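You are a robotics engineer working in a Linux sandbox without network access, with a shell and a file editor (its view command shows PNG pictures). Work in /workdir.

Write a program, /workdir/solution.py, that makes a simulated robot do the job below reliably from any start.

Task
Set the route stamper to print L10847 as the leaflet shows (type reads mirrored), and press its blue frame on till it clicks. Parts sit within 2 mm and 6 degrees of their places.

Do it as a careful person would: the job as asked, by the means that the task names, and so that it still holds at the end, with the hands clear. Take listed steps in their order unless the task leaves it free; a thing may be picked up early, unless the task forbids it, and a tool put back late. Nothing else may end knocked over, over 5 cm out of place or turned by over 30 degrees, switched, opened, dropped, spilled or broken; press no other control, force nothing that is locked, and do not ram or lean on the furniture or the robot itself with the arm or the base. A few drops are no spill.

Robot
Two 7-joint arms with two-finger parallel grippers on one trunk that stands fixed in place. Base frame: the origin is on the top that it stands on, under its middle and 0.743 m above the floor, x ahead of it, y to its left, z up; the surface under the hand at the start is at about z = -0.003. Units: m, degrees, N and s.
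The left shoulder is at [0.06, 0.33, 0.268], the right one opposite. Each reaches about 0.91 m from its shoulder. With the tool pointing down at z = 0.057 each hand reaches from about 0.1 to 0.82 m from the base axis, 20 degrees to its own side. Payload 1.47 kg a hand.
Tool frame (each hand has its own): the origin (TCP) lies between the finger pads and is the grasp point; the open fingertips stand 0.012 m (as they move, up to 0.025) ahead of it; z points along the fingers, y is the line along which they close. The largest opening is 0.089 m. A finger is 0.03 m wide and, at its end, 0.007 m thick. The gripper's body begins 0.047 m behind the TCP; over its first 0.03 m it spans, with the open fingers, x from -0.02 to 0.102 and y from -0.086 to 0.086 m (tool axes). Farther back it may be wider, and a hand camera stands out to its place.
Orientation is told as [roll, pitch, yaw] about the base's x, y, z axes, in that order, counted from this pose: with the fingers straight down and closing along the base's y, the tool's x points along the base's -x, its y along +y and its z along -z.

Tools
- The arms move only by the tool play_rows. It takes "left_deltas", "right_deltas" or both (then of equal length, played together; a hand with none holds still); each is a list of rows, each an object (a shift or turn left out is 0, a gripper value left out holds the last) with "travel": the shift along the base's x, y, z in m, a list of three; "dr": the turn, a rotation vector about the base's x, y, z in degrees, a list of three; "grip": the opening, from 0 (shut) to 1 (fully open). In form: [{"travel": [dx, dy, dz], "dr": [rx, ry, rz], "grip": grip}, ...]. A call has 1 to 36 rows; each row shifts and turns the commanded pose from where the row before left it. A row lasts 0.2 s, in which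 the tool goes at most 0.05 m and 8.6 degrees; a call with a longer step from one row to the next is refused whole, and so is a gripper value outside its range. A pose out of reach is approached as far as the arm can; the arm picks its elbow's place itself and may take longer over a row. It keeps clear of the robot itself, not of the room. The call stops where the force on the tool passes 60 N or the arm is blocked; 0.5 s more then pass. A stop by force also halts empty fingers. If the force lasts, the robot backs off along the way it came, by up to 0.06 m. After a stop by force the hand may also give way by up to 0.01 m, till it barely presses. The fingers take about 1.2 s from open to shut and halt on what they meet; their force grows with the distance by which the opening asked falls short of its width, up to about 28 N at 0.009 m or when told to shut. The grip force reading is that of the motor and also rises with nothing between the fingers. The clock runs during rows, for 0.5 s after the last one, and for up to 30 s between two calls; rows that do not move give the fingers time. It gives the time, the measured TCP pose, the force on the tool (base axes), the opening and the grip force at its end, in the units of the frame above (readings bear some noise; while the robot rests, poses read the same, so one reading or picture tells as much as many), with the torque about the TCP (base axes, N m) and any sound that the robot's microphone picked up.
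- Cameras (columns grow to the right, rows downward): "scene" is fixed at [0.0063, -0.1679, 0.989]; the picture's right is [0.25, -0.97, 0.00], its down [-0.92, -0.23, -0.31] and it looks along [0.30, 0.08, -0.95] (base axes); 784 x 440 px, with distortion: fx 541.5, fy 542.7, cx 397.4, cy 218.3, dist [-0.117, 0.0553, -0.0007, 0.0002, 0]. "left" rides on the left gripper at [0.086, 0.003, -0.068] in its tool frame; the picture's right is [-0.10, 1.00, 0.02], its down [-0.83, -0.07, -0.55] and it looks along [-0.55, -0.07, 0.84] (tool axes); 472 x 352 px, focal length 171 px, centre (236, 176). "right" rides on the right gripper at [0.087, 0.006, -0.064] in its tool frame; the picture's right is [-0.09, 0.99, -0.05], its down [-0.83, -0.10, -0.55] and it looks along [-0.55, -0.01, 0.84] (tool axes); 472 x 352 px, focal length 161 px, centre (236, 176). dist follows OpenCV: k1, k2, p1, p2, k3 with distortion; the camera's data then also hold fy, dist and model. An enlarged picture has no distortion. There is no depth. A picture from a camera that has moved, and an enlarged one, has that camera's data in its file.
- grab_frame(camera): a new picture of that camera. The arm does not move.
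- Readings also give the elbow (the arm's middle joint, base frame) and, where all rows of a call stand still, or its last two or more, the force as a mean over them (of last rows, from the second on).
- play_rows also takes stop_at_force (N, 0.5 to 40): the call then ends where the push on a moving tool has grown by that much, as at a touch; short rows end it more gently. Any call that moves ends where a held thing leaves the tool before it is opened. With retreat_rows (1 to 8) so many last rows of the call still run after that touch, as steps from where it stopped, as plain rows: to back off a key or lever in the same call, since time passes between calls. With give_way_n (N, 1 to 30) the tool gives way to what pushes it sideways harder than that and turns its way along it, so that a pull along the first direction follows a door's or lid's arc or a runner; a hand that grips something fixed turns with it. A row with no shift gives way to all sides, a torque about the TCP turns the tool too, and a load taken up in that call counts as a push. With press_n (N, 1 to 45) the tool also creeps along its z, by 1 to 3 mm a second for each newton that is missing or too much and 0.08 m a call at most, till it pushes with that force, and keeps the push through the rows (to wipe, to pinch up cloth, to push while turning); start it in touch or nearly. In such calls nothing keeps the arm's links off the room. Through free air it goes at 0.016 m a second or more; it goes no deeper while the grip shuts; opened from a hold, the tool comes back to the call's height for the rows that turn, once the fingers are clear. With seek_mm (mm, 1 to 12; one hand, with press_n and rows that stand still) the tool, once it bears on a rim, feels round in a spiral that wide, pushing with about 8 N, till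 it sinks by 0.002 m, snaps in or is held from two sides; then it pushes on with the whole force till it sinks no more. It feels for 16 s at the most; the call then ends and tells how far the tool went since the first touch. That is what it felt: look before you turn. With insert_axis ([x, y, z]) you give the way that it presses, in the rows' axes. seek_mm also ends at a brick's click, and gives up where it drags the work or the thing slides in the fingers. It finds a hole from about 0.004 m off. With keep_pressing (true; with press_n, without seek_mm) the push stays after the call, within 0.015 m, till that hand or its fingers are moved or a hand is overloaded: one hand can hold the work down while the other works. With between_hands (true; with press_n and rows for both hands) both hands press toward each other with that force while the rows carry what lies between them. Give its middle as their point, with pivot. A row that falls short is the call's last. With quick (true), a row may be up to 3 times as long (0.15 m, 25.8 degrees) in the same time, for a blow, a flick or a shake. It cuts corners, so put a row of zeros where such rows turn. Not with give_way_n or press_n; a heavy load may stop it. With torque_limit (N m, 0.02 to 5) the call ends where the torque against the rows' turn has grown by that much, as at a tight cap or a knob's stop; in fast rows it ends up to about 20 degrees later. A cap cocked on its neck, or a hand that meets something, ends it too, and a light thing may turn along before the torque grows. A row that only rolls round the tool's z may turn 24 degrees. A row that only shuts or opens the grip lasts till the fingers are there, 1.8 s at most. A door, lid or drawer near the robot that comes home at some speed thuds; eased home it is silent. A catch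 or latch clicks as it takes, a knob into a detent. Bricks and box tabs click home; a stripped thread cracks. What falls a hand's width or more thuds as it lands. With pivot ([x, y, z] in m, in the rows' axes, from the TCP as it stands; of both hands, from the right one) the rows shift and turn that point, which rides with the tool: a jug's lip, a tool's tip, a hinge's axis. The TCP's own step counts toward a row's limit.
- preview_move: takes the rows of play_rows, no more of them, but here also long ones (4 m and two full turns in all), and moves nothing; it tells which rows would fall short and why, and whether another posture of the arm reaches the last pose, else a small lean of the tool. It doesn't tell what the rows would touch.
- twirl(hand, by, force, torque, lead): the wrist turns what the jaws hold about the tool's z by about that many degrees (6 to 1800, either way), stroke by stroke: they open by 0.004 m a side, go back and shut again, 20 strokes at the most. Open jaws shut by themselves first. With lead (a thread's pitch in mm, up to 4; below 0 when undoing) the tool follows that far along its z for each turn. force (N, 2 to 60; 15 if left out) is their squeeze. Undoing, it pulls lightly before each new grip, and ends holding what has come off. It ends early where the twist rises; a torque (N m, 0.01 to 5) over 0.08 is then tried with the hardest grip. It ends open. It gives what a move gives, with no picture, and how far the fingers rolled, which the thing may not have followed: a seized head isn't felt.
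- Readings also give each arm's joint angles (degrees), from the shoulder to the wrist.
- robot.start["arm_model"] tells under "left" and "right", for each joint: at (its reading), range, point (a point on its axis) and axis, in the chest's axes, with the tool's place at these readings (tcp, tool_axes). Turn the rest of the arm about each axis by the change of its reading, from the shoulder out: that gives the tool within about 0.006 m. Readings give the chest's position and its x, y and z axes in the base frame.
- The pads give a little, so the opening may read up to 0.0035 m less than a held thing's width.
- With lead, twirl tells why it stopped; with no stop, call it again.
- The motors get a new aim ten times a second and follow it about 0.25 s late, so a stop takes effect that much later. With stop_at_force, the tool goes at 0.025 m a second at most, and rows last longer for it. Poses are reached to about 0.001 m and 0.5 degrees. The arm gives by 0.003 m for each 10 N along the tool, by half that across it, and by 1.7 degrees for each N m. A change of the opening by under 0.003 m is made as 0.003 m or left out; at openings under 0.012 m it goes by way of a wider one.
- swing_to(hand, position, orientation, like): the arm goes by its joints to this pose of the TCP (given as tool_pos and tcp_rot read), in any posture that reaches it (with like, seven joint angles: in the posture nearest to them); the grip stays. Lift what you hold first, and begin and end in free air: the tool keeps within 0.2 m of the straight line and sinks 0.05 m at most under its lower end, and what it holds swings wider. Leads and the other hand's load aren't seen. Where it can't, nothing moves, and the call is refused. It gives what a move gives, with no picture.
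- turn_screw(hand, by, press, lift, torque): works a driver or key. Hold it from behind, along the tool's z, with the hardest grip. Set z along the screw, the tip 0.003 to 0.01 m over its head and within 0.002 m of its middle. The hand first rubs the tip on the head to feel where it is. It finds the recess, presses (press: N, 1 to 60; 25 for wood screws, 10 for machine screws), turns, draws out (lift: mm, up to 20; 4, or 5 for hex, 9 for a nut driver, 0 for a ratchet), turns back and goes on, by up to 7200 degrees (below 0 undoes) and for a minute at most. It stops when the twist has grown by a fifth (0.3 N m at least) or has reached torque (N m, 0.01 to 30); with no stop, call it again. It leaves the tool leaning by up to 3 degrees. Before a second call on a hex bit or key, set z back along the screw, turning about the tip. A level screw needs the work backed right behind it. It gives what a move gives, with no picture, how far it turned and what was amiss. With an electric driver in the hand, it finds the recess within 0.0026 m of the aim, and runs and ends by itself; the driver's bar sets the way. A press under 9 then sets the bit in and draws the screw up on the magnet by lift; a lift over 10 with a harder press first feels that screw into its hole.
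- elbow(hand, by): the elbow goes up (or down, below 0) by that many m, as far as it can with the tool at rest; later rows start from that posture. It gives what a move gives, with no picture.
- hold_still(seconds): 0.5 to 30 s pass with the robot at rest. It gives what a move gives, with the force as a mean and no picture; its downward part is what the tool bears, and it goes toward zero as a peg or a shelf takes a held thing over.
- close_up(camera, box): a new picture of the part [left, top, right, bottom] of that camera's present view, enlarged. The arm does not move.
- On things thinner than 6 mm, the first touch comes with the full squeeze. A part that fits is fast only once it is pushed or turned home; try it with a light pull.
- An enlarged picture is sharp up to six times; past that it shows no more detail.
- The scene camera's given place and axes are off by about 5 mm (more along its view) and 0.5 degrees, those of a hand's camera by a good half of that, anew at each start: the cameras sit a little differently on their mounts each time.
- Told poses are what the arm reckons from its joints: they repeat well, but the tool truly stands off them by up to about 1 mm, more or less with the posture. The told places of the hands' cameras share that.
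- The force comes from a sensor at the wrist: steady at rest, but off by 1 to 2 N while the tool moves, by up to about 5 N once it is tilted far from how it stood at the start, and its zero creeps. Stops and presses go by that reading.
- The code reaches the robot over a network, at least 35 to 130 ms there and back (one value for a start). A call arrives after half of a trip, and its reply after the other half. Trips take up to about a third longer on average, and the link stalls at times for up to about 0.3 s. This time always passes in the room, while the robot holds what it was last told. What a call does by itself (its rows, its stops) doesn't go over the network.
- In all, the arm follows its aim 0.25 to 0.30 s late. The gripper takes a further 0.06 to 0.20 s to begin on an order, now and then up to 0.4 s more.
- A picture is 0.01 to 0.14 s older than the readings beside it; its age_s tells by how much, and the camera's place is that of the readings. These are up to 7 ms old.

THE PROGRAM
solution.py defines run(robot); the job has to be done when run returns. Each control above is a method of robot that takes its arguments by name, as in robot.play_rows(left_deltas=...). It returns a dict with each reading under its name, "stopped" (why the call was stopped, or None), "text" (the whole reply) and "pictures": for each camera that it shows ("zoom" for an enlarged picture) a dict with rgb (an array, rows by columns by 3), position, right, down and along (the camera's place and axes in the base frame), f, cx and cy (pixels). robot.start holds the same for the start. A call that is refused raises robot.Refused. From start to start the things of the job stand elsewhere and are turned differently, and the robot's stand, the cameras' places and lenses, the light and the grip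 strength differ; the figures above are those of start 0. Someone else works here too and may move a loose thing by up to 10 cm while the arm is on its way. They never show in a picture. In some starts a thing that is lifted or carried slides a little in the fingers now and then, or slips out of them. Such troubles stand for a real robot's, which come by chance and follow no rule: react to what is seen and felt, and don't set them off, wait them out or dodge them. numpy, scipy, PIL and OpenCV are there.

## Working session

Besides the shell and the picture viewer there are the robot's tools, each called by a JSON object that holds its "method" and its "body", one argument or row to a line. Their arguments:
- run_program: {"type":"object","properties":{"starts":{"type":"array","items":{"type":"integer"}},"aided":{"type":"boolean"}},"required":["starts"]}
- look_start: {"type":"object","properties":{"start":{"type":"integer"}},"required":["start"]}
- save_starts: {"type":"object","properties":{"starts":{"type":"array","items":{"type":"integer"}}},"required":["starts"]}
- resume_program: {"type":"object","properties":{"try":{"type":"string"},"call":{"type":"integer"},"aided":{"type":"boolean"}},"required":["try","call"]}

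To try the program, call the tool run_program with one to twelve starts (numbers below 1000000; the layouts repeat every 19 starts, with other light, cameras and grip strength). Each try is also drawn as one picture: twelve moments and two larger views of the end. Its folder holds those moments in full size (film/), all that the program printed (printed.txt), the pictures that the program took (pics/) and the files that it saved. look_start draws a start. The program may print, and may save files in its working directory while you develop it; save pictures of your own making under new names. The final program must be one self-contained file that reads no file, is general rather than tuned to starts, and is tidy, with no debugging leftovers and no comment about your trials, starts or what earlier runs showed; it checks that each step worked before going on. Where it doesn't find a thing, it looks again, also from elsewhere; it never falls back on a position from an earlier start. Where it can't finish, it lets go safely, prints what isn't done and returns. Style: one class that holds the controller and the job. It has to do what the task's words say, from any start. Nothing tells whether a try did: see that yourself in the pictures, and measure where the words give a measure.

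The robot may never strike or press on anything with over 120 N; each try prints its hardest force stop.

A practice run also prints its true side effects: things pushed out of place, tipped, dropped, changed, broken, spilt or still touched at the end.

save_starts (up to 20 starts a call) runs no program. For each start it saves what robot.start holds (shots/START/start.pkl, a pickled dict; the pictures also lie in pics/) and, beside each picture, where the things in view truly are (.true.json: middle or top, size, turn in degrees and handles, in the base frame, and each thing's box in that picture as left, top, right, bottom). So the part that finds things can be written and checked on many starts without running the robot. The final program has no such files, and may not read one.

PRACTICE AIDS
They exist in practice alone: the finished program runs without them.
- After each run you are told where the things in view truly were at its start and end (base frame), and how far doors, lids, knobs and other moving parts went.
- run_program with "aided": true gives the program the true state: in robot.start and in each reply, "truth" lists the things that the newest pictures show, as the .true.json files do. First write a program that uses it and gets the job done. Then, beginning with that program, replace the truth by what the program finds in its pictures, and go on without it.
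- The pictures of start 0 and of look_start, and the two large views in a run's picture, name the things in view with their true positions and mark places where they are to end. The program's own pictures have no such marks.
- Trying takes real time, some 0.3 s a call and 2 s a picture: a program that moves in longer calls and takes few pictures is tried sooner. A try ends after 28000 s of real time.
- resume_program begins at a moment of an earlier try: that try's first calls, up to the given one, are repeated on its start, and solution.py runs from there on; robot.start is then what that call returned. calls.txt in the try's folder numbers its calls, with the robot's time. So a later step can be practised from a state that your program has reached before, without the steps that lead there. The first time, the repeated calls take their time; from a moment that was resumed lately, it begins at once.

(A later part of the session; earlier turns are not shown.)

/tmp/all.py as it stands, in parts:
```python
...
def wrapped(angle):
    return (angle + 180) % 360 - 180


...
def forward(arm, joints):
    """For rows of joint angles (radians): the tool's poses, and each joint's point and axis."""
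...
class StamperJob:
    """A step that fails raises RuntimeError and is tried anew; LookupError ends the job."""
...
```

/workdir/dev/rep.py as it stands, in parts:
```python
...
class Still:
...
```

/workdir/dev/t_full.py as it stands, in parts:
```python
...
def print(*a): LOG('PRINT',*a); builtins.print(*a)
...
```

```bash
cd /workdir && sed -n 286,334p src/d_job.py; cat src/e_job.py
```

```text
        camera.looks += 1  # a running mean takes out the noise of the tool's readings
        camera.told = nudged(camera.told, step_between(camera.told, inv(self.tool(hand)) @ place) / camera.looks)
        view = self.geometry(hand, picture, place @ inv(camera.told))
        view.image = cv2.GaussianBlur(np.float32(picture["rgb"]) * camera.gain, (0, 0), 0.7)
        view.noise = max(0.6, 0.9 * np.median(norm(np.diff(view.image, axis=1), axis=2)))
        return view

    def look_at(self, hand, points, margin):
        """An enlarged view that holds the points with a margin (mm) round them."""
        finder = self.geometry(hand, self.cameras[hand].picture, self.tool(hand))
        points = np.atleast_2d(points)
        pixels = pixels_of(finder, points).clip(0, finder.size)
        extent = np.ptp(pixels, axis=0) + 2 * margin * pixels_per_mm(finder, points.mean(0))
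        half = finder.size * np.clip((extent / finder.size).max(), 1 / 6, 1) / 2
        middle = np.clip((pixels.min(0) + pixels.max(0)) / 2, half, finder.size - half)
        return self.look(hand, np.r_[middle - half, middle + half])

    def look_at_part(self, hand, name, T, margin=6):
        return self.look_at(hand, apply(T, self.shapes[name].wire), margin)

    def screens(self, *ignore):
        return [(self.shapes[name], T) for name, T in self.things.items() if name not in ignore]

    def fit_part(self, views, name, guess, spread=LOOSE, reaches=FINE):
        return fit_pose(views, self.shapes[name], guess, spread, reaches, self.screens(name))

    def fit_resting(self, views, name, guess, spread=LOOSE, reaches=COARSE):
        """Fits a part that is taken to stand level, unless it clearly leans."""
        level = self.fit_part(views, name, levelled(guess), (*spread[:3], *LEVEL[3:]), reaches)
        leaning = best_fit(self.fit_part(views, name, start)
                           for start in (self.fit_part(views, name, guess, spread, reaches).pose, level.pose))
        level = best_fit([level, self.fit_part(views, name, levelled(leaning.pose), LEVEL)])
        if tilt(leaning.pose) < (1 if name == "frame" else 4) and norm((level.pose - leaning.pose)[:3, 3]) < 3:
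            level.good |= leaning.good
            return level
        return level if level.score > leaning.score - 0.05 and tilt(leaning.pose) < 12 else best_fit([level, leaning])

    def aimed(self, hand, point, yaw, slant, distance):
        """The tool pose whose camera sees the point from that distance and slant off the vertical.

        The yaw counts from where the wrist is at the middle of its range.
        """
        arm = self.arms[hand]
        yaw = heading(arm.points[0] - point) + arm.sense * yaw
        tool = tool_pose((0, 0, 0), yaw, np.clip(18 - slant, -35, 10))
        eye = point + apply(turn(z=yaw) @ turn(y=-slant), distance * UP)
        return shift(*eye - (tool @ self.cameras[hand].mount)[:3, 3]) @ tool

    def visit(self, hand, tool):

    # ------------------------------------------------------------ planning

    @staticmethod
    def grasp(axes, tip, width, cost, seated=None, stance=np.eye(4)):
        """A way to hold a part, in its axes, and the pose in its seat or on the table that it leads to."""
        hold = pose(axes[:3, :3], tip) @ shift(z=-tip_reach(width))
        return Record(hold=hold, width=width, cost=cost, seated=seated, stance=stance)

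    def seating_grasps(self, name):
        """Holds that can take the part into its seat; on a block they stay off its set neighbour."""
        if name == "frame":
            width, height = self.scale * WIDTH, 2.0
            spots = [(x, lean, abs(x) / 25 + lean / 9) for x, lean in product((0, 22, -22, 45, -45), (0, 14, 26))]
        else:
            width, height = self.scale * HEAD, self.scale * FOOT_TOP + 3
            flush = self.scale * (PITCH - THICKNESS / 2) - 15
            spots = [(flush - gap, 0, abs(gap - 3) / 4) for gap in (3, 2, 5.5, 8)]
            if not self.done:
                spots += [(0, 0, 0), (6, 0, 0.5)]
        ways = [np.eye(4), HALF_TURN] if name in SYMMETRIC else [np.eye(4)]
        for (x, lean, cost), flip, way in product(spots, (0, 180), ways):
            tip = apply(way, (x, 0, height + 11 * np.sin(np.radians(lean))))
            yield self.grasp(way @ turn(z=flip) @ TOOL_DOWN @ turn(y=lean), tip, width, cost + flip / 360, seated=way)

    def turning_grasps(self, name):
        """Holds by which a block can be set down on a free place, nearer to upright if it lies.

        The tool leans by `first` to one side as it takes the block, by `second` to the other as it sets it down.
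        """
        T, wire = self.things[name], self.shapes[name].wire
        upright = tilt(T) < 35
        for (axis, width), flip in product(((1, HEAD if upright else FOOT), (0, THICKNESS)), (0, 180)):
            closing = T[:3, axis] * np.copysign(1, np.cross(T[:3, 2], UP) @ T[:3, axis])
            if abs(closing[2]) > 0.72:
                continue
            down = unit(closing[2] * closing - UP)
            plumb = pose(T[:3, :3].T @ np.c_[np.cross(closing, down), closing, down])
            lacking = 180 - tilt(plumb)
            ledge = self.scale * FOOT_TOP + 1 if width == HEAD else 2
            if upright:
                ways = np.array([(0, 0), (0, 9), (0, -9), (25, 9), (42, 11), (42, 4), (55, 6)]) * (-1 if flip else 1)
                ways = [(lacking - second, second, aside) for second, aside in ways]
            else:
                ways = [(55, 28), (45, 28), (0, 0)] + ([] if flip else [(28, 55), (20, 55), (12, 55)])
                ways = [(min(first, lacking), np.clip(lacking - first, 0, second), 0) for first, second in ways]
            for first, second, aside in ways:
                axes = plumb @ turn(y=-first)
                end = TOOL_DOWN @ turn(y=second) @ inv(axes)
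                tip = self.scale * FOOT_TOP * UP + aside * axes[:3, 0] + (3 * UP if upright else 9 * axes[:3, 2])
                for stance, lean in ((T, first), (end, second)) * 3:
                    floor = apply(stance, wire)[:, 2].min() + ledge + 15 * abs(np.sin(np.radians(lean)))
                    tip = tip + max(0.0, floor - apply(stance, tip)[2]) * stance[2, :3]
                cost = (8 + (min(lacking, 90) - first - second) / 12 + (axis == 0)
                        + upright * (abs(second) / 30 + abs(aside - second / 4) / 20))
                yield self.grasp(axes @ turn(z=flip), tip, self.scale * width, cost, stance=end)

    def effort(self, hand, tool, opening, ignore):
        """The cost of a tool pose, from its clearance and the arm's posture; infinite if it can't be."""
        gap = min(self.clearance(self.backed_off(tool, back), opening, ignore) for back in (0, 12))
        above = shift(z=60) @ self.backed_off(tool, 55)
        free = gap > -2 and self.clearance(above, opening) > 10
        options = postures(self.arms[hand], tool, above) if free else []
        return options[0][0] + 4 * max(0.0, 2.5 - gap) if options else np.inf

    def cheapest(self, name, barred):
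        """The cheapest way to take the part as it lies, but for the barred ones."""
        T, best = self.things[name], Record(cost=np.inf)
        grasps = list(self.seating_grasps(name)) if tilt(T) < 35 else []
        grasps += self.turning_grasps(name) if name in GLYPHS else []
        options = [(grasp.cost + 3 * (hand != self.hand_for(name)) + 2 * (play < 10)
                    + 1.5 * (not self.is_at(hand, T @ grasp.hold, 110, 10)), hand, play, grasp)
                   for grasp, hand, play in product(grasps, HANDS, (11, 6))]
        for cost, hand, play, grasp in sorted(options, key=lambda option: option[0]):
            key = (name, hand, *np.round(3 * grasp.hold[:3, 0]), *np.round(grasp.hold[:3, 3] / 5))
            cost += sum(failed[:n] == key[:n] for failed in self.failed for n in (2, 5, 8))
            if (key, play) in barred:
                continue
            if cost < best.cost:
                cost += self.effort(hand, T @ grasp.hold, grasp.width + play, [name])
            if cost < best.cost and grasp.seated is not None:
                cost += self.effort(hand, self.seat(name) @ grasp.seated @ grasp.hold, grasp.width + 8,
                                    ["body", name, *self.done])
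            if cost < best.cost:
                best = Record(**{**vars(grasp), "cost": cost}, hand=hand, name=name, play=play, key=key,
                              put_back=False)
        if best.cost == np.inf:
            self.forget(name)
            raise RuntimeError("there is no way to take it")
        return best

    def plan(self, name, barred):
        """The cheapest way to take the part in which the robot keeps clear of itself. Bars the others."""
        while True:
            plan = self.cheapest(name, barred)
            places = [self.things[name]]
            if plan.seated is not None:
                places += [shift(z=height) @ self.seat(name) @ plan.seated for height in (0, 50)]
            if all(self.attains(plan.hand, T @ plan.hold, plan.width + plan.play + 4) for T in places):
                return plan
            barred.append((plan.key, plan.play))

    @staticmethod
    def hand_for(name):
        return "left" if name in GLYPHS else "right"

    def free_place(self):
        """The tool pose that sets the load down as planned, at any yaw, on bare table; else where it lay."""
        load, shape = self.load, self.shapes[self.load.name]
        arm, here = self.arms[load.hand], self.tool(load.hand)
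        room = cv2.distanceTransform(np.uint8(self.bare), cv2.DIST_L2, 5)[::10, ::10].ravel() * MAP_CELL
        spots = MAP_GRID[::10, ::10].reshape(-1, 2)
        for thing, T in self.screens():
            room = np.minimum(room, norm(spots[:, None] - apply(T, thing.wire[::5])[:, :2], axis=2).min(1) - 10)
        costs = (norm(spots - here[:2, 3], axis=1) / 200 + norm(spots - (290, 0), axis=1) / 150
                 + (shape.radius + 25 - room).clip(0) / 5)
        stance = pose(load.stance[:3, :3]) @ shift(*-shape.middle)
        height = self.table + 0.5 - apply(stance, shape.wire)[:, 2].min()
        options = [(np.inf, load.origin)]
        for i in np.argsort(costs)[:60]:
            if room[i] < shape.radius or not self.on_table(np.r_[spots[i], self.table]) or len(options) > 25:
                continue
            for yaw in range(0, 360, 30):
                tool = shift(*spots[i], height) @ turn(z=yaw) @ stance @ inv(load.pose)
                if self.clearance(shift(z=8) @ tool, load.width + 10) > 8:
                    options += [(costs[i] + cost + 0.4 * norm(joints - self.joints(load.hand)), tool)
                                for cost, joints in postures(arm, tool, shift(z=70) @ tool)[:1]]
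        return min(options, key=lambda option: option[0])[1]

    # ------------------------------------------------------------ handling

    def reach(self, hand, goal, then=None):
        if not self.go(hand, goal, then):
            raise RuntimeError("the arm does not get there")

    def approach(self, name):
        """Brings a hand over the part and plans anew from the near view. Gives the plan."""
        barred = []
        for looks in range(4):
            plan = self.plan(name, barred)
            self.trying = plan.key
            grasp = self.things[name] @ plan.hold
            over = self.raised(plan.hand, self.backed_off(grasp, 35))
            if looks and self.is_at(plan.hand, over, *NEARBY):
                break
            if self.opening(plan.hand) > plan.width + 14:
                self.grip(plan.hand, plan.width + plan.play)
            self.reach(plan.hand, over, grasp)
            if name in GLYPHS:
                self.read_again(plan.hand, name)
            self.track(plan.hand, name, either_way=name == "8")
            self.spot_blocks(plan.hand, [self.look_at(plan.hand, grasp[:3, 3], 80)], name)
        return plan

    def pick(self, plan):
        hand, name = plan.hand, plan.name
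        grasp = self.things[name] @ plan.hold
        self.grip(hand, plan.width + plan.play)
        self.reach(hand, self.raised(hand, self.backed_off(grasp, 35)), grasp)
        if not self.move(hand, grasp, stride=4, touch=5):
            self.forget(name)
            raise RuntimeError("the fingers met something")
        self.track(hand, name)
        if not self.is_at(hand, self.things[name] @ plan.hold, 2.0, 6):
            self.move(hand, self.things[name] @ plan.hold, touch=5)
        self.grip(hand, plan.width - SQUEEZE)
        if abs(self.opening(hand) - plan.width + 1) > 3.5:
            self.grip(hand, plan.width + plan.play)
            self.forget(name)
            raise RuntimeError("the fingers did not close on it as they should")
        held = inv(self.tool(hand)) @ self.things.pop(name)
        plan.pose, plan.origin, self.load = squeezed(held, self.shapes[name].middle), self.tool(hand), plan
        self.lift(hand)

    def check_load(self):
        """Measures how the load sits in the fingers. A block counts as turned only if it clearly is."""
        load = self.load
        view = self.look_at_part(load.hand, load.name, self.tool(load.hand) @ load.pose, 8)
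        view.load, guess = [], view.tool @ load.pose
        found = self.fit_part([view], load.name, guess, (3, 1, 3, 1, 6, 1), COARSE[1:])
        if load.name in GLYPHS and norm(turn_between(guess, found.pose)) < 3:
            found = self.fit_part([view], load.name, guess, (3, 3, 3, 0.01, 0.01, 0.01), COARSE[1:])
        if found.coloured < 0.4 or found.matched < 0.5:
            self.check_grip()
            raise RuntimeError("it has shifted in the fingers")
        load.pose = inv(view.tool) @ found.pose

    def release(self):
        load, self.load = self.load, None
        self.things[load.name] = self.tool(load.hand) @ load.pose
        self.grip(load.hand, load.width + 8)

    def set_down(self, tool):
        """Lowers the load toward that tool pose, and lets go where it touches."""
        hand = self.load.hand
        self.reach(hand, self.raised(hand, tool), tool)
        if self.move(hand, shift(z=10) @ tool, stride=5, touch=6, rest=0):
            self.move(hand, tool, stride=2, touch=4)
        self.release()
        self.lift(hand)

    def over_seat(self, height, x=0.0, y=0.0):
        return self.seat(self.load.name) @ shift(x, y, height) @ self.load.seated @ inv(self.load.pose)

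    def view_seat(self, height):
        """Takes the load to that height over its seat and measures the body and the load from there."""
        hand, name, views = self.load.hand, self.load.name, []
        for aside in (-72, 72) if name == "frame" else (0,):
            goal = self.over_seat(height, y=aside * self.scale)
            if aside and self.clearance(goal, self.load.width) < 5:
                continue
            self.reach(hand, goal, self.over_seat(0))
            views.append(self.look_at_part(hand, "body", self.things["body"]))
        if name in GLYPHS:
            views.append(self.look_at(hand, apply(self.seat(name), FOOT_TOP * UP), 32))
        self.check_load()
        return self.track_body(views)

    def insert(self):
        """Lowers the load into its seat, a little aside each time that it meets the rim."""
        hand, name = self.load.hand, self.load.name
        rim = self.scale * (TYPE_TOP - FOOT_TOP if name == "frame" else FOOT_TOP)
        caught = self.scale * 0.6 * (PIN_HEIGHT if name == "frame" else FOOT_TOP)
        high = self.table + CARRY_HEIGHT - self.seat(name)[2, 3]
        for _ in range(3):
            if self.view_seat(high) and (name == "frame" or self.view_seat(rim + 10)):
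                break
            self.find(hand, "body")
        else:
            raise RuntimeError("the body can't be measured")
        for x, y in ((0, 0), (0, 0), (0.7, 0), (-0.7, 0), (0, 0.7), (0, -0.7), (1.4, 0), (-1.4, 0)):
            self.move(hand, self.over_seat(rim + 4, x, y), rest=1)
            self.move(hand, self.over_seat(0.5, x, y), stride=2.2, touch=4)
            if (inv(self.seat(name)) @ self.tool(hand) @ self.load.pose)[2, 3] < caught or self.clicked:
                self.release()
                self.things[name] = self.seat(name)
                self.lift(hand)
                return
            self.move(hand, shift(z=10) @ self.aims[hand])
            if not self.view_seat(rim + 10):
                break
        raise RuntimeError("it does not go into its seat")

    def is_seated(self, name):
        off = inv(self.seat(name)) @ self.things[name]
        right_way = off[0, 0] > 0.98 or name in SYMMETRIC and off[0, 0] < -0.98
        level = tilt(off) < (4 if name == "frame" else 9)
        return right_way and level and norm(off[:2, 3]) < 6 and abs(off[2, 3]) < 4

    def press(self, hand, tool):
        """Presses down from that pose, ever harder, till a click is heard or the force is at its limit."""
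        self.move(hand, shift(z=-6) @ tool, stride=2, touch=4)
        for _ in range(14):
            if self.state[hand + "_ft_force"][2] > (8 if self.clicked else MOST_FORCE):
                break
            drift = np.round(step_between(tool, self.tool(hand))[:2], 1)  # the arm gives sideways too
            step = -np.r_[drift, 2.5, 0, 0, 0]
            self.aims[hand] = nudged(self.aims[hand], step)
            if self.play(hand, [row_for(step), STILL])["stopped"]:
                self.aims[hand] = self.tool(hand)
        self.move(hand, tool, stride=6, rest=0)
        self.lift(hand)

    def press_frame(self, hand):
        """Presses on both rails of the frame, the fingers astride the type: in its middle, else at its ends."""
        opening = self.scale * (WINDOW[1] + 6)
        for x in (0, -50, 50):
            frame = levelled(self.things["frame"])
            way = np.eye(4) if self.tool(hand)[:3, 1] @ frame[:3, 1] > 0 else HALF_TURN
            tool = frame @ way @ shift(x, 0, self.scale * FRAME_HEIGHT + tip_reach(opening)) @ TOOL_DOWN
            self.grip(hand, opening)
            if self.move(hand, shift(z=14) @ tool):
                self.press(hand, tool)
            if self.clicked:
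                return
            self.track(hand, "frame")
        raise RuntimeError("it did not click")

    def recover(self):
        """Frees the hands after a setback."""
        for hand in HANDS:
            self.lift(hand)
        if self.load:
            self.load.put_back, again = True, self.load.put_back
            self.set_down(self.load.origin if again else self.free_place())

    # ------------------------------------------------------------ the job

    def survey(self):
        """Finds the leaflet and measures the body."""
        for hand in HANDS:
            self.calibrate(hand)
        views = [self.look(hand) for hand in HANDS]
        self.spot_leaflet(views)
        for hand in HANDS * 2:
            self.find(hand, "body")
            if self.study_body(hand):
                self.spot_leaflet(views)
                return
            self.forget("body")
        raise LookupError("the body can't be measured")

    def proofread(self, hand):
        """Checks from above that every block still sits in its pocket. One that doesn't is set anew."""
        place = self.things["body"][:3, 3]
        if not any(self.visit(hand, self.aimed(hand, place, yaw, 10, 180)) for yaw in VIEW_YAWS):
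            raise RuntimeError("the arm does not get over the body")
        if not self.track_body([self.look_at_part(hand, "body", self.things["body"])]):
            raise RuntimeError("the body is not where it was seen")
        self.proofed = True
        for name in CODE:
            seat = self.seat(name)
            found = self.fit_resting([self.look_at_part(hand, name, seat, 9)], name, seat, reaches=FINE)
            self.things[name] = found.pose
            if not (found.good and self.is_seated(name)):
                self.done.remove(name)
                self.forget(name)
        if self.done != set(CODE):
            raise RuntimeError("a block needs a nearer look")

    def try_part(self, name):
        """One go at a part. Tells whether it is set now, and not just made easier to take."""
        self.recover()
        self.find(self.hand_for(name), "body")
        if name == "frame" and not self.proofed:
            self.proofread(self.hand_for(name))
        self.find(self.hand_for(name), name)
        plan = self.approach(name)
        if not self.is_seated(name):
            self.pick(plan)
            if plan.seated is None:
                self.set_down(self.free_place())
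                self.forget(name)
                return False
            self.insert()
            self.track(plan.hand, name)
            if not self.is_seated(name):
                raise RuntimeError("it does not sit in its seat")
        if name == "frame":
            self.press_frame(plan.hand)
        return True

    def set_parts(self):
        tries = Counter()
        while not self.clicked:
            name = next(name for name in STEPS if name not in self.done)
            tries[name] += 1
            if tries[name] > 10:
                raise LookupError(f"{title(name)} could not be set")
            try:
                if self.try_part(name):
                    self.done.add(name)
            except (RuntimeError, self.robot.Refused) as setback:
                print(f"Setback with {title(name)}: {setback}.")
                self.failed.append(self.trying)

    def withdraw(self):
        """Lets go of any load and takes both hands clear."""
        for _ in range(3):
            try:
                self.recover()
                for hand in HANDS:
                    self.lift(hand, 160)
                return
            except (RuntimeError, self.robot.Refused) as setback:
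                print(f"Setback in withdrawing: {setback}.")

    def run(self):
        try:
            self.survey()
            self.set_parts()
            print(f"The stamper is set to print {CODE} and its frame has clicked on.")
        except (LookupError, RuntimeError, self.robot.Refused) as trouble:
            missing = [title(name) for name in STEPS if name not in self.done]
            print(f"Stopped: {trouble}. Not set: {', '.join(missing)}.")
        self.withdraw()


def run(robot):
    StamperJob(robot).run()
```

```bash
cd /workdir && cat /tmp/t1.py; cat dev/dbg.py; cat dev/t_full.py; ls runs | tail -20; ls runs/030_start101 runs/030_start101/film
```

```text
exec(open('/workdir/dev/rep.py').read())
j=StamperJob(Still(6)); print(forward(j.arms['left'],np.radians([[39,-57,4,154,12,93,57],[44,-56,0,154,10,92,58]]))[1][:,2:4].round().tolist())
ims=[]
xs,ys=np.meshgrid(np.arange(900,-400,-4.),np.arange(1000,-500,-4.),indexing='ij')
for n in SHOTS:
    p=Still(n).start['pictures']['scene']
    if p['position'][2]<.7 or n>18: continue
    R=np.c_[p['right'],p['down'],p['along']]; P=(np.dstack([xs,ys,0*xs])/1000-p['position'])@R
    u=P[...,:2]/P[...,2:]; r2=(u**2).sum(-1,keepdims=True); d=p.get('dist') or [0,0]; u=u*(1+d[0]*r2+d[1]*r2**2)
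    im=cv2.remap(np.array(p['rgb'])[...,::-1].copy(),np.float32(u[...,0]*p['f']+p['cx']),np.float32(u[...,1]*p['f']+p['cy']),1)
    im=np.uint8(np.clip(im*(110/np.median(im[im>0])),0,255))
    for y in (330,500,600,700): cv2.line(im,(int((1000-y)/4),0),(int((1000-y)/4),400),(0,255,0) if y==500 else (0,160,255),1)
    for x in (0,400): cv2.line(im,(0,int((900-x)/4)),(400,int((900-x)/4)),(0,160,255),1)
    cv2.putText(im,str(n),(5,22),0,.8,(0,255,255),2); ims.append(im)
grid(ims,4,'/tmp/a.png'); print(len(ims))

import pickle, time, traceback
class Rec:
    def __init__(s,r): s._r=r; s.log=[]; s.start=r.start; s.Refused=r.Refused
    def __getattr__(s,n):
        f=getattr(s._r,n)
        def g(**k):
            try: o=f(**k)
            except s.Refused as e:
                s.log.append((n,k,str(e))); LOG('REFUSED',n,str(e)[:200]); raise
            s.log.append((n,k,o))
            for t in o.get('truth') or []:
                if 'centre' not in t: continue
                p=1000*np.array(t['centre']); q=TRUE.setdefault(t['name'],p)
                if norm(p-q)>3:
                    TRUE[t['name']]=p
                    if abs(p[2]-q[2])<12 and max(p[2],q[2])<TRUE["route stamper body"][2]+8: LOG('TRUTH moved',t['name'],q.round(),p.round())
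            if n in('play_rows','swing_to'):
                h=k.get('hand') or ('left' if 'left_deltas' in k else 'right')
                extra=[l for l in o['text'].split('\n') if not l.startswith(('left_','right_','left joints','right joints','chest','clock','stopped','head','hardest','stops so'))]
                LOG(f'  [{len(s.log)}]',n,h,o['clock'],o[h+'_tool_pos'],o[h+'_tcp_rot'],[round(a) for a in o[h+'_joint angles']],'F',o[h+'_ft_force'],'w',o[h+'_gripper_width'],(o['stopped'] or '')[:75],extra or '')
            return o
        return g
LOGF=[]; TRUE={}
def LOG(*a): LOGF.append(' '.join(str(x) for x in a))
def PT(T): return None if T is None else f'({T[0,3]:.1f},{T[1,3]:.1f},{T[2,3]:.1f}) yaw {heading(T[:3,0]):.1f} tilt {tilt(T):.1f}'
def FMT(o):
    if isinstance(o,np.ndarray): return PT(o) if o.shape==(4,4) else (str(o.round(2).tolist()) if o.size<13 else '..')
    if isinstance(o,Record): return '{'+' '.join(k+':'+FMT(v) for k,v in vars(o).items() if k in('pose','name','coloured','matched','overlap','hand','goal','hold','cost','final','width') and 'image' not in vars(o))+'}'
    if isinstance(o,(float,np.floating)): return f'{o:.2f}'
    if isinstance(o,(list,tuple)): return '['+','.join(FMT(x) for x in o[:8])+']'
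    return str(o)
def trace(*names):
    for n in names:
        if not hasattr(StamperJob,n): continue
        def mk(n,f):
            def g(self,*a,**k):
                o=f(self,*a,**k); LOG(n,*[x for x in a if isinstance(x,str)],'->',FMT(o)); return o
            return g
        setattr(StamperJob,n,mk(n,getattr(StamperJob,n)))
_fit=fit
def fit(sightings,spread,reaches):
    o=_fit(sightings,spread,reaches)
    if len(spread)>6 or spread[3]==0.1 and len(sightings)==2: LOG('    fit',FMT(o))
    return o
def wrap(main):
    def run(robot):
        r=Rec(robot)
        try: main(r)
        except Exception: LOG(traceback.format_exc()); print(traceback.format_exc()[-600:])
        for l in r.log:
            if isinstance(l[2],dict):
                for p in (l[2].get('pictures') or {}).values(): p['rgb']=cv2.imencode('.png',np.array(p['rgb']))[1]
        pickle.dump((r.start,r.log),open('rec.pkl','wb')); open('log.txt','w').write('\n'.join(LOGF)+'\n')
    return run
trace('spot_body','spot_frame','read_block','study_body','fit_part','plan','free_place','forget','is_seated','view_seat','try_part','glide')
_cl=StamperJob.check_load
def cl(self):
    _cl(self); l=self.load; LOG('   load',FMT((TOOL_DOWN@l.pose)[:3,3]),FMT(turn_between(TOOL_DOWN@inv(l.hold),TOOL_DOWN@l.pose)))
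StamperJob.check_load=cl
_is=StamperJob.is_seated
def iss(self,n):
    E=inv(self.seat(n))@self.things[n]
    if norm(E[:3,3])<20: LOG('   SEAT',n,FMT(E[:3,3]),FMT(turn_between(np.eye(4),E)))
    return _is(self,n)
StamperJob.is_seated=iss
import builtins
def print(*a): LOG('PRINT',*a); builtins.print(*a)
def main(robot):
    global J
    J=StamperJob(robot); J.run(); LOG('scale',J.scale*172,'table',J.table)
run=wrap(main)
026_start18
027_start18
027_start20
027_start21
027_start25
027_start28
027_start36
028_start20
029_start18
029_start20
029_start25
029_start36
030_start100
030_start101
030_start102
030_start103
030_start104
030_start105
030_start106
030_start107
runs/030_start101:
calls.txt
film
film.png
log.txt
pics
printed.txt
rec.pkl
solution.py

runs/030_start101/film:
00_0s.png
01_29s.png
02_60s.png
03_80s.png
04_105s.png
05_131s.png
06_165s.png
07_215s.png
08_271s.png
09_319s.png
10_397s.png
11_478s.png
```

```bash
cd /workdir && sed -i "s/d=p.get('dist') or \[0,0\]/d=p.get('dist',[0,0])/" /tmp/t1.py && python3 /tmp/t1.py; cat dev/rep.py; cat dev/lg.sh dev/f.sh; cat dev/judge.py
```

```text
[[[-131.0, 485.0, 428.0], [-111.0, 464.0, 471.0]], [[-115.0, 499.0, 432.0], [-94.0, 478.0, 475.0]]]
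13
# offline helpers: exec(open('dev/rep.py').read())
import glob,pickle,sys,os
open('/tmp/all.py','w').write(''.join(open(f).read() for f in sorted(glob.glob('/workdir/src/*.py')))); exec(compile(open('/tmp/all.py').read(),'/tmp/all.py','exec'))
exec(open('/workdir/dev/dbg.py').read())
class Stop(BaseException): pass
class Replay:
    class Refused(Exception): pass
    def __init__(s,run,upto=None):
        s.start,s.log=pickle.load(open(f'{run}/rec.pkl','rb')); s.i=0; s.upto=upto or len(s.log)
        for o in [s.start]+[l[2] for l in s.log]:
            if isinstance(o,dict):
                for p in (o.get('pictures') or {}).values():
                    if p['rgb'].ndim<3: p['rgb']=cv2.imdecode(p['rgb'],1)
    def __getattr__(s,n):
        def g(**k):
            if s.i>=s.upto: raise Stop()
            m,kk,o=s.log[s.i]
            if m!=n: print('MISMATCH at',s.i+1,n,m); raise Stop()
            s.i+=1
            if isinstance(o,str): raise s.Refused(o)
            return o
        return g
def draw(view,items,zoom=2):
    im=cv2.resize((255*np.clip(view.image/np.percentile(view.image,99.5),0,1)**0.8).astype(np.uint8)[...,::-1],None,fx=zoom,fy=zoom,interpolation=cv2.INTER_CUBIC)
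    for k,(shape,T) in enumerate(items):
        p=visible_edges(view,shape,T,[it for j,it in enumerate(items) if j!=k])[1]
        for q in p: cv2.circle(im,tuple(np.int32(((q+0.5)*zoom-0.5)*16)),22,[(0,255,0),(0,255,255),(255,255,0),(255,0,255)][k%4],-1,cv2.LINE_AA,4)
    return im
def grid(ims,cols,out):
    ims=list(ims)
    while len(ims)%cols: ims.append(ims[0]*0)
    cv2.imwrite(out,np.vstack([np.hstack(ims[i:i+cols]) for i in range(0,len(ims),cols)]))
class Still:
    class Refused(Exception): pass
    def __init__(s,n):
        import json
        s.start=pickle.load(open(f'/workdir/shots/{n}/start.pkl','rb'))
        s.true={x['name']:x for c in ('scene','left','right') for x in json.load(open(f'/workdir/shots/{n}/pics/000_{c}.true.json'))['things']}
    def grab_frame(s,camera): return s.start
SHOTS=sorted(int(x) for x in os.listdir('/workdir/shots') if x.isdigit() and os.path.exists(f'/workdir/shots/{x}/start.pkl'))
def collect(run,method,upto=None):
    """replays the run with its own code and collects calls of a method"""
    import types
    m=types.ModuleType('m'); src=open(glob.glob(f'/workdir/runs/{run}*/solution.py')[0]).read(); exec(src,m.__dict__); m.print=lambda *a:None
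    calls=[]; f=getattr(m.StamperJob,method); r=Replay(glob.glob(f'/workdir/runs/{run}*')[0],upto)
    def g(self,*a,**k):
        st=Record(i=r.i,things=dict(self.things),load=self.load and Record(**vars(self.load)),a=a,k=k,job=self,state=dict(self.state),done=list(self.done),out=None); calls.append(st)
        st.out=f(self,*a,**k); return st.out
    setattr(m.StamperJob,method,g)
    try: m.main(r)
    except Stop: pass
    return calls
def drawm(view,shape,T,screens=(),zoom=1.5,reach=1):
    im=draw(view,[],zoom); point,pixel,normal,tone=visible_edges(view,shape,T,screens)
    d=pixels_per_mm(view,apply(T,point.mean(0))); off,sure=find_edges(view,pixel,normal,tone,max(2,reach*d)); tol=max(.7,.4*reach*d)
    for q,o,s,t in zip(pixel,off,sure,tone):
        col=(0,0,255) if s<.15 else (0,255,255) if abs(o)>tol else (0,255,0)
        cv2.circle(im,tuple(np.int32(((q+0.5)*zoom-0.5)*16)),36 if t.any() else 18,col,-1,cv2.LINE_AA,4)
    return im
#!/bin/sh
# compact log: lg.sh run from to
sed -n "${2:-1},${3:-9999}p" /workdir/runs/$1*/log.txt | sed -e 's/ hand out of reach, approached as far as the arm can//; s/the force on the tool changed.*/FORCE/; s/play_rows/rows/; s/swing_to/swing/; s/, /,/g; s/coloured/c/; s/matched/m/; s/pose://; s/  */ /g; s/fit_part/fit/; s/overlap/o/' | cut -c1-${W:-210}
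#!/bin/sh
# f.sh run before after [nth setback]
n=$(grep -n "PRINT S" /workdir/runs/$1/log.txt | sed -n ${4:-1}p | cut -d: -f1); echo "== $1 $n"
W=400 /workdir/dev/lg.sh $1 $((n-$2)) $((n+$3)) | grep -v "${X:-^fit\|^read_b}" | sed 's/ F \[[^]]*\] w/ w/; s/it found no way there; nothing moved//' | cut -c1-${W:-150} | uniq -c | sed 's/^ *1 //'
# judge.py RUN... : compact verdict from the last truth in rec.pkl (aided runs)
import sys,glob,pickle,numpy as np
N={'letter l':'L','figure one':'1','figure zero':'0','figure eight':'8','figure four':'4','figure seven':'7'}
for run in sys.argv[1:]:
  for d in sorted(glob.glob(f'/workdir/runs/{run}*')):
    st,log=pickle.load(open(d+'/rec.pkl','rb')); first={};last={}
    for o in [st]+[l[2] for l in log]:
        if isinstance(o,dict):
            for t in o.get('truth') or []: first.setdefault(t['name'],t); last[t['name']]=t
    L=open(d+'/log.txt').read().split('\n')
    el=[o for _,_,o in log if isinstance(o,dict) and 'left_elbow' in o]
    print(d[14:],len(log),'calls; refused',sum('REFUSED' in l for l in L),'stops',sum('stopped in' in l for l in L),'elbow y',max(o['left_elbow'][1] for o in el),min(o['right_elbow'][1] for o in el),
      'maxF',round(max(np.linalg.norm(o[h+'_ft_force']) for o in el for h in('left','right')),1))
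    for i,l in enumerate(L):
        if 'TRUTH' in l and not any(k in l for k in N) or 'PRINT S' in l or 'Trace' in l: print('   ',i+1,l[:130])
        elif "['" in l and 'snap' not in l and "['hardest" not in l and "['stops" not in l: print('   ',i+1,l[l.index("['"):].replace(' hand out of reach, approached as far as the arm can','')[:90])
```

View /tmp/a.png

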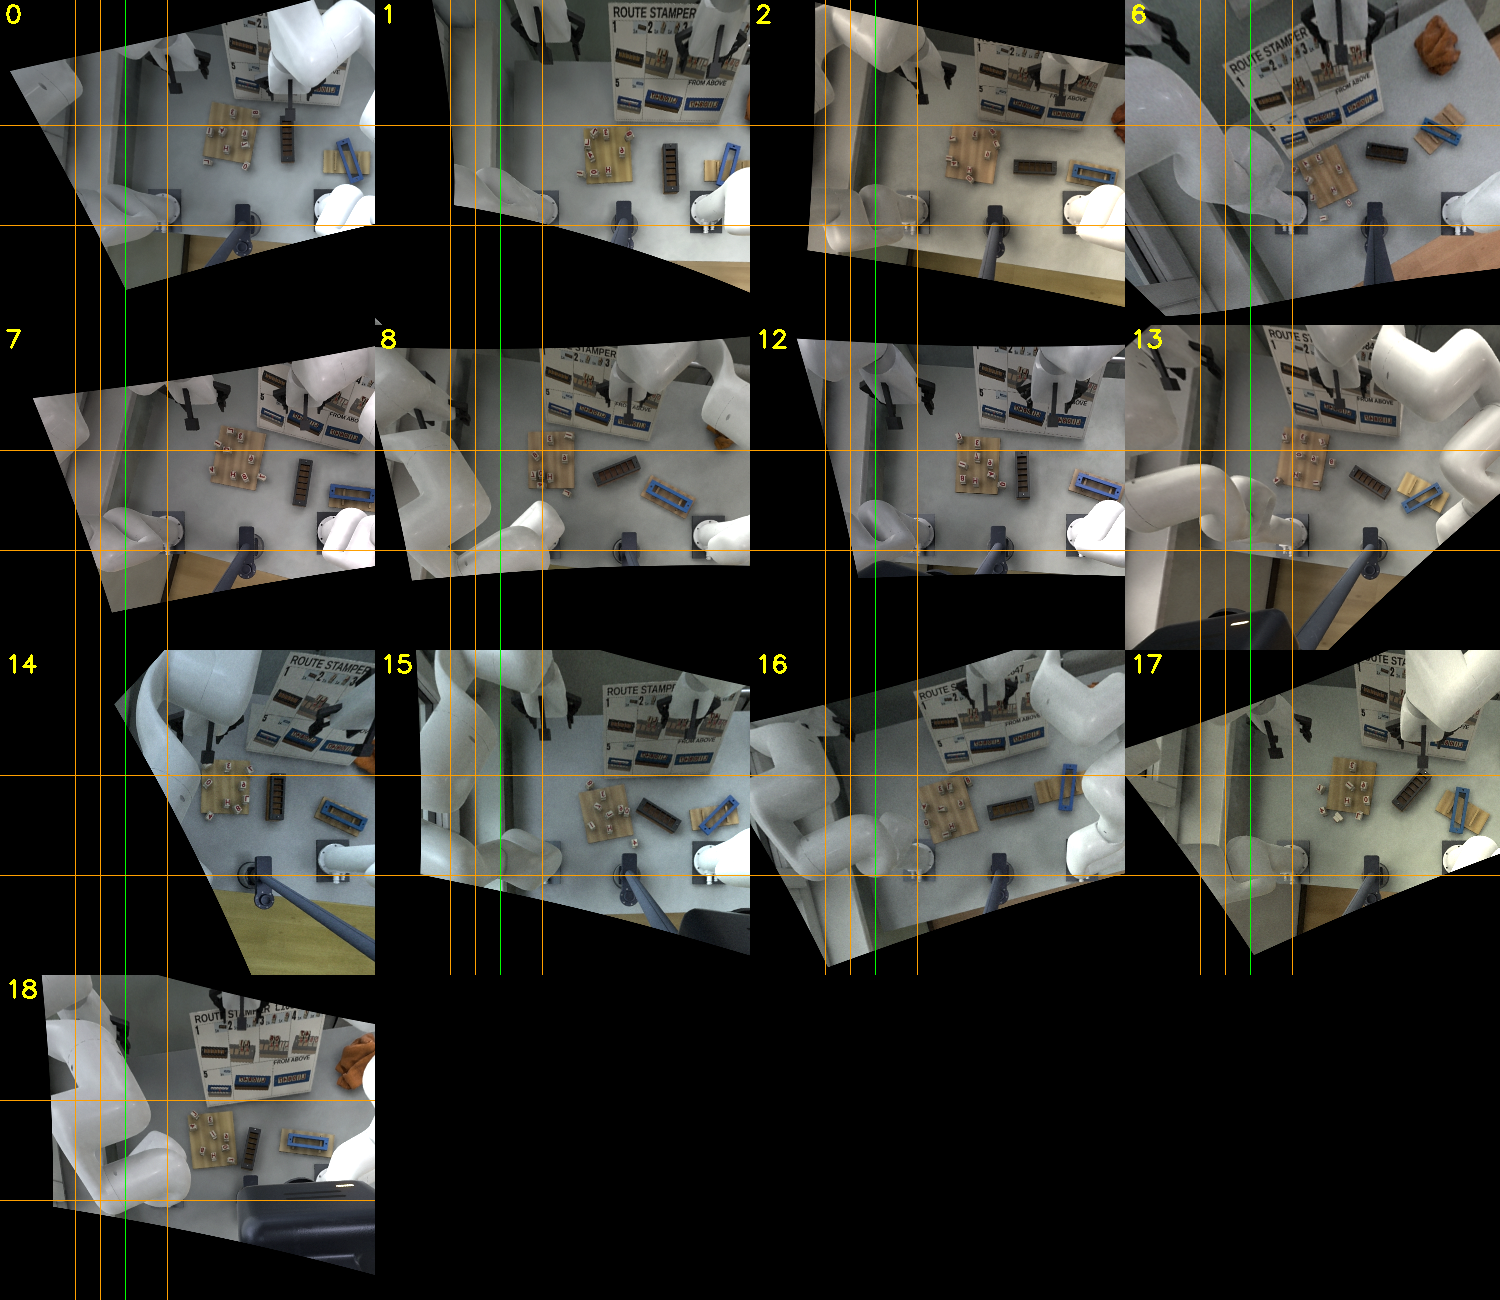

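View /workdir/runs/030_start101/film.png

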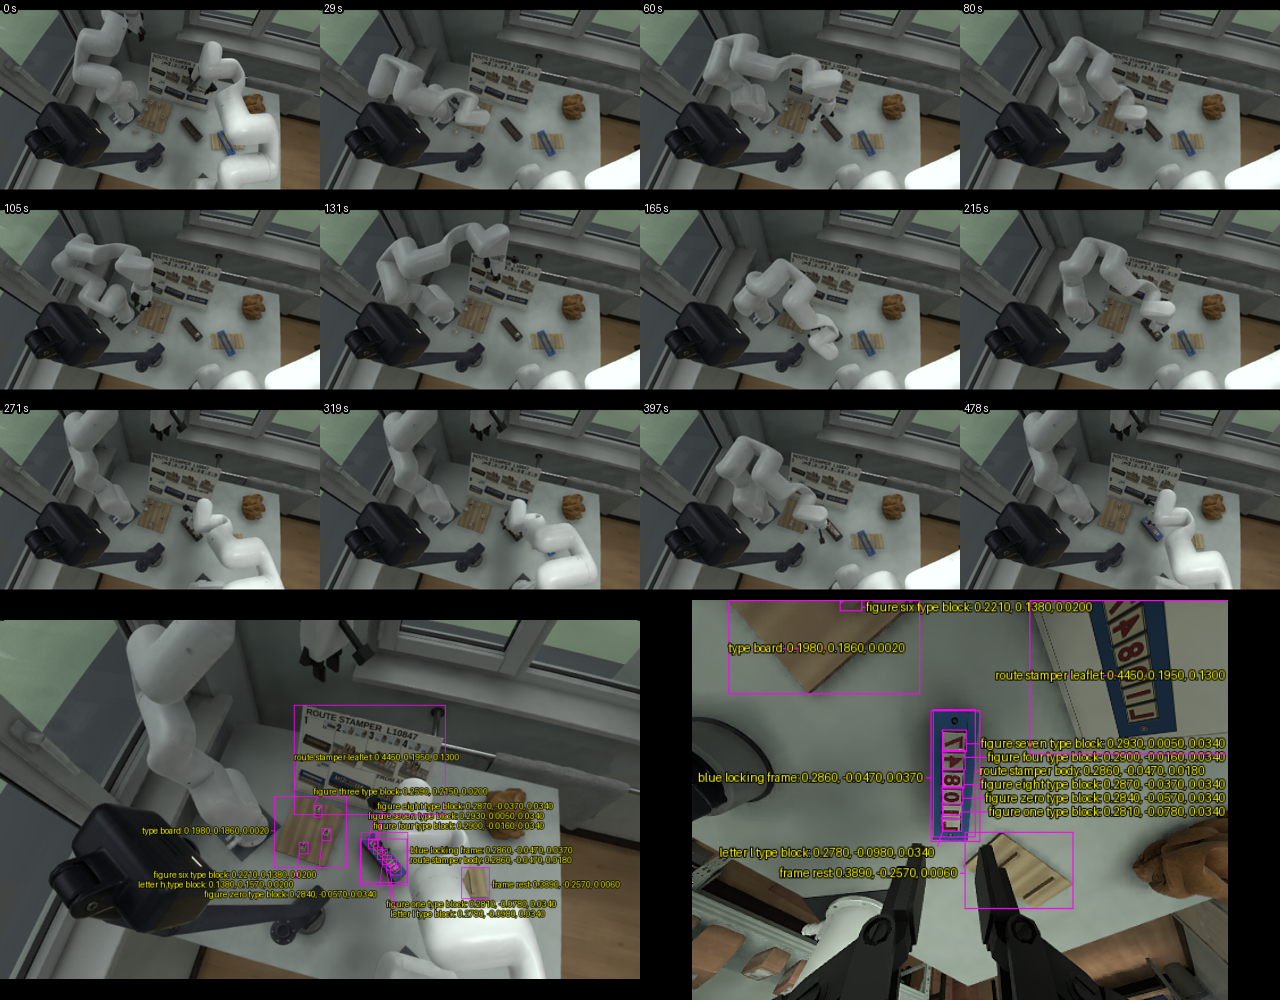

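```bash
cd /workdir && W=330 dev/lg.sh 030_start101 106 116; cat > /tmp/t2.py <<'E'
exec(open('/workdir/dev/rep.py').read())
import re
j=StamperJob(Still(6)); arm=j.arms['left']; print(arm.points.round())
N=np.array([[np.cos(a),np.sin(a)] for a in np.radians([75,90,105,120])])
for d in sorted(glob.glob('runs/02[4-9]*')+glob.glob('runs/030*')):
    q=[];ln=[]
    for i,l in enumerate(open(d+'/log.txt')):
        m=re.match(r'\s*\[\d+\] (\w+) left [\d.]+ (\[.*?\]) \[.*?\] (\[.*?\])',l)
        if m: q.append(eval(m[3])); ln.append((i+1,m[1],m[2]))
    P=forward(arm,np.radians(q))[1][:,2:4,:2]-arm.points[0,:2]; o=(P@N.T).max((1,2))
    k=np.argsort(-o)[:1]; print(d[5:],int(d.split('start')[1])%19,(o>165).sum(),len(o),[(round(o[i]),ln[i],q[i][:4]) for i in k])
E
python3 /tmp/t2.py
```

```text
is_seated L -> True
try_part L -> True
 [113] rows left 95.4 [0.2775,-0.0994,0.1465] [-0.1,0.0,-98.4] [38,9,25,122,-5,51,148] F [-0.3,0.4,0.3] w 0.0311 
REFUSED swing it found no way there; nothing moved
 [115] swing left 98.8 [0.1489,0.1831,0.2497] [-3.9,-13.4,-163.1] [39,-57,4,154,12,93,57] F [0.2,0.1,0.4] w 0.0311 stopped (left hand): the arm was blocked (upper arm on something outside); ['the left upper arm leant on something,up to 46 N','stops so far: 1']
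 [116] swing left 100.7 [0.153,0.1813,0.2526] [-3.0,-13.5,-164.3] [44,-56,0,154,10,92,58] F [0.3,0.0,0.9] w 0.0311 stopped (left hand): the arm was blocked; the commanded pose is now the mea ['the left upper arm leant on something,up to 43 N','stops so far: 2']
REFUSED swing it found no way there; nothing moved
 [118] swing left 103.2 [0.1475,0.1854,0.249] [-2.8,-16.2,-167.4] [42,-56,0,154,11,93,53] F [0.5,0.2,0.6] w 0.0311 stopped (left hand): the arm was blocked (upper arm on something outside); ['the left upper arm leant on something,up to 300 N','stops so far: 3']
 [119] swing left 104.6 [0.1169,0.2061,0.2484] [-0.1,-16.7,-172.2] [69,-71,-17,159,0,96,72] F [0.5,0.2,0.5] w 0.0311 ['stops so far: 3']
read_block -> {(90.5,97.7,-3.4) yaw -51.6 tilt 2.1 c:0.84 m:0.72 name:0 o:0.80}
 [128] swing left 109.8 [0.3146,0.1535,0.2629] [0.0,8.0,31.6] [6,-32,20,138,17,78,-131] F [0.4,-0.1,0.7] w 0.0311 ['stops so far: 3']
[[ 60. 330. 268.]
 [ 60. 330. 268.]
 [ 14. 245. 545.]
 [ 56. 273. 560.]
 [337. 482. 534.]
 [337. 482. 534.]
 [396. 529. 437.]]
024_start6 6 0 8 [(69, (7, 'swing_to', '[0.3296, 0.2498, 0.5601]'), [16, -19, 0, 78])]
025_start11 11 0 121 [(151, (20, 'swing_to', '[0.2609, 0.1854, 0.1482]'), [19, -43, 18, 165])]
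025_start12 12 0 105 [(133, (213, 'swing_to', '[0.2705, 0.1407, 0.1462]'), [24, -34, 19, 160])]
025_start13 13 0 107 [(139, (76, 'swing_to', '[0.2626, 0.2233, 0.1407]'), [9, -49, 20, 169])]
025_start6 6 14 132 [(229, (254, 'play_rows', '[0.0946, 0.0955, 0.1034]'), [138, -69, -62, 167])]
026_start14 14 0 81 [(132, (218, 'swing_to', '[0.2318, 0.1641, 0.1464]'), [6, -50, 42, 162])]
026_start15 15 0 90 [(165, (89, 'play_rows', '[0.1975, 0.1346, 0.1016]'), [24, -44, 37, 170])]
026_start16 16 0 37 [(94, (15, 'swing_to', '[0.312, 0.1544, 0.2652]'), [6, -33, 19, 138])]
026_start17 17 5 116 [(250, (188, 'play_rows', '[-0.0528, 0.197, 0.3096]'), [128, -68, 21, 151])]
026_start18 18 0 16 [(137, (10, 'swing_to', '[0.2176, 0.0789, 0.1375]'), [18, -39, 44, 159])]
027_start18 18 2 106 [(176, (295, 'play_rows', '[0.1568, 0.0714, 0.3215]'), [24, -48, 29, 135])]
027_start20 1 0 297 [(107, (52, 'swing_to', '[0.3108, 0.148, 0.1495]'), [17, -30, 21, 158])]
027_start21 2 2 114 [(188, (174, 'play_rows', '[0.1754, 0.1086, 0.1584]'), [27, -50, 35, 163])]
027_start25 6 14 61 [(234, (149, 'play_rows', '[0.0241, 0.1962, 0.2209]'), [90, -53, 42, 155])]
027_start28 9 0 79 [(119, (240, 'play_rows', '[0.2492, 0.1633, 0.1643]'), [1, -52, 39, 161])]
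027_start36 17 12 86 [(268, (287, 'play_rows', '[0.0383, 0.2001, 0.1566]'), [43, -73, 15, 175])]
028_start20 1 0 2 [(69, (1, 'swing_to', '[0.3297, 0.2497, 0.5602]'), [16, -19, 0, 78])]
029_start18 18 2 104 [(171, (296, 'play_rows', '[0.1563, 0.0718, 0.1453]'), [27, -44, 42, 160])]
029_start20 1 0 119 [(157, (206, 'play_rows', '[0.2046, 0.1169, 0.1653]'), [13, -52, 40, 160])]
029_start25 6 5 95 [(240, (128, 'play_rows', '[0.0241, 0.1962, 0.2338]'), [88, -55, 42, 154])]
029_start36 17 3 102 [(189, (44, 'play_rows', '[0.2044, 0.0658, 0.166]'), [32, -47, 41, 163])]
030_start100 5 1 143 [(238, (236, 'swing_to', '[0.2227, 0.1694, 0.2485]'), [28, -73, 18, 164])]
030_start101 6 14 104 [(276, (114, 'swing_to', '[0.1169, 0.2061, 0.2484]'), [69, -71, -17, 159])]
030_start102 7 0 141 [(105, (271, 'swing_to', '[0.2973, 0.1401, 0.1474]'), [20, -28, 19, 156])]
030_start103 8 0 97 [(122, (240, 'swing_to', '[0.2604, 0.3257, 0.1442]'), [18, -34, 21, 165])]
030_start104 9 0 84 [(122, (264, 'play_rows', '[0.2484, 0.1646, 0.1642]'), [2, -52, 38, 161])]
030_start105 10 0 90 [(95, (73, 'swing_to', '[0.2937, 0.0947, 0.1465]'), [26, -23, 20, 153])]
030_start106 11 1 57 [(249, (169, 'swing_to', '[0.2097, 0.1647, 0.2569]'), [32, -74, 18, 163])]
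030_start107 12 0 109 [(133, (206, 'swing_to', '[0.2704, 0.1411, 0.1467]'), [24, -34, 19, 160])]
```

```bash
cd /workdir && cat > /tmp/t2.py <<'E'
exec(open('/workdir/dev/rep.py').read())
import re
j=StamperJob(Still(6)); arm=j.arms['left']
print({n:Still(n).true['route stamper leaflet'] for n in (6,)})
for d in sorted(glob.glob('runs/02[5-9]*')+glob.glob('runs/030*')):
    lay=int(d.split('start')[1])%19; t=Still(lay).true['route stamper leaflet']; yaw=[v for k,v in t.items() if k.startswith(('turn','yaw'))][0]
    yaw=wrapped(2*(np.ravel(yaw)[-1]+90))/2
    N=np.array([[np.cos(a),np.sin(a)] for a in np.radians(90+yaw+np.array([-12,0,12]))])
    q=[];ln=[]
    for i,l in enumerate(open(d+'/log.txt')):
        m=re.match(r'\s*\[\d+\] (\w+) left [\d.]+ (\[.*?\]) \[.*?\] (\[.*?\])',l)
        if m: q.append(eval(m[3])); ln.append((i+1,m[1],m[2]))
    P=forward(arm,np.radians(q))[1][:,2:4,:2]-arm.points[0,:2]; o=(P@N.T).max((1,2))
    k=np.argsort(-o)[:1]; print(d[5:],lay,round(yaw),(o>140).sum(),[(round(o[i]),ln[i],q[i][:4]) for i in k])
E
python3 /tmp/t2.py
```

```text
{6: {'name': 'route stamper leaflet', 'centre': [0.445, 0.195, 0.13], 'size': [0.42, 0.193, 0.265], 'yaw': -62.0, 'tilt': 0, 'foot_top_z': [-0.003, 0.263], 'box': [192, 36, 472, 308]}}
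025_start11 11 1 0 [(106, (20, 'swing_to', '[0.2609, 0.1854, 0.1482]'), [19, -43, 18, 165])]
025_start12 12 -7 0 [(83, (155, 'play_rows', '[0.1502, -0.0095, 0.147]'), [70, -17, 5, 148])]
025_start13 13 -7 0 [(78, (11, 'swing_to', '[0.2657, 0.0866, 0.1374]'), [34, -25, 19, 157])]
025_start6 6 28 13 [(223, (169, 'play_rows', '[0.0248, 0.1976, 0.3922]'), [86, -51, 32, 129])]
026_start14 14 -9 0 [(66, (165, 'swing_to', '[0.2576, 0.0679, 0.1434]'), [34, -22, 19, 153])]
026_start15 15 3 0 [(128, (89, 'play_rows', '[0.1975, 0.1346, 0.1016]'), [24, -44, 37, 170])]
026_start16 16 15 0 [(87, (15, 'swing_to', '[0.312, 0.1544, 0.2652]'), [6, -33, 19, 138])]
026_start17 17 -9 2 [(260, (188, 'play_rows', '[-0.0528, 0.197, 0.3096]'), [128, -68, 21, 151])]
026_start18 18 8 0 [(114, (10, 'swing_to', '[0.2176, 0.0789, 0.1375]'), [18, -39, 44, 159])]
027_start18 18 8 2 [(151, (295, 'play_rows', '[0.1568, 0.0714, 0.3215]'), [24, -48, 29, 135])]
027_start20 1 -1 0 [(69, (52, 'swing_to', '[0.3108, 0.148, 0.1495]'), [17, -30, 21, 158])]
027_start21 2 -6 0 [(122, (174, 'play_rows', '[0.1754, 0.1086, 0.1584]'), [27, -50, 35, 163])]
027_start25 6 28 16 [(225, (149, 'play_rows', '[0.0241, 0.1962, 0.2209]'), [90, -53, 42, 155])]
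027_start28 9 12 0 [(98, (240, 'play_rows', '[0.2492, 0.1633, 0.1643]'), [1, -52, 39, 161])]
027_start36 17 -9 9 [(223, (303, 'play_rows', '[-0.0077, 0.1995, 0.1839]'), [117, -50, 20, 162])]
028_start20 1 -1 0 [(45, (3, 'swing_to', '[0.2994, -0.0001, 0.1997]'), [51, -10, 3, 132])]
029_start18 18 8 2 [(149, (296, 'play_rows', '[0.1563, 0.0718, 0.1453]'), [27, -44, 42, 160])]
029_start20 1 -1 0 [(94, (206, 'play_rows', '[0.2046, 0.1169, 0.1653]'), [13, -52, 40, 160])]
029_start25 6 28 7 [(233, (128, 'play_rows', '[0.0241, 0.1962, 0.2338]'), [88, -55, 42, 154])]
029_start36 17 -9 0 [(123, (44, 'play_rows', '[0.2044, 0.0658, 0.166]'), [32, -47, 41, 163])]
030_start100 5 8 1 [(208, (236, 'swing_to', '[0.2227, 0.1694, 0.2485]'), [28, -73, 18, 164])]
030_start101 6 28 19 [(276, (114, 'swing_to', '[0.1169, 0.2061, 0.2484]'), [69, -71, -17, 159])]
030_start102 7 -15 0 [(50, (201, 'swing_to', '[0.2666, 0.0245, 0.1469]'), [52, -13, 4, 145])]
030_start103 8 -11 0 [(66, (275, 'swing_to', '[0.214, 0.0158, 0.1406]'), [60, -15, 4, 148])]
030_start104 9 12 0 [(101, (264, 'play_rows', '[0.2484, 0.1646, 0.1642]'), [2, -52, 38, 161])]
030_start105 10 14 0 [(92, (270, 'swing_to', '[0.2388, 0.0452, 0.1457]'), [40, -20, 18, 151])]
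030_start106 11 1 1 [(199, (169, 'swing_to', '[0.2097, 0.1647, 0.2569]'), [32, -74, 18, 163])]
030_start107 12 -7 0 [(79, (206, 'swing_to', '[0.2704, 0.1411, 0.1467]'), [24, -34, 19, 160])]
```

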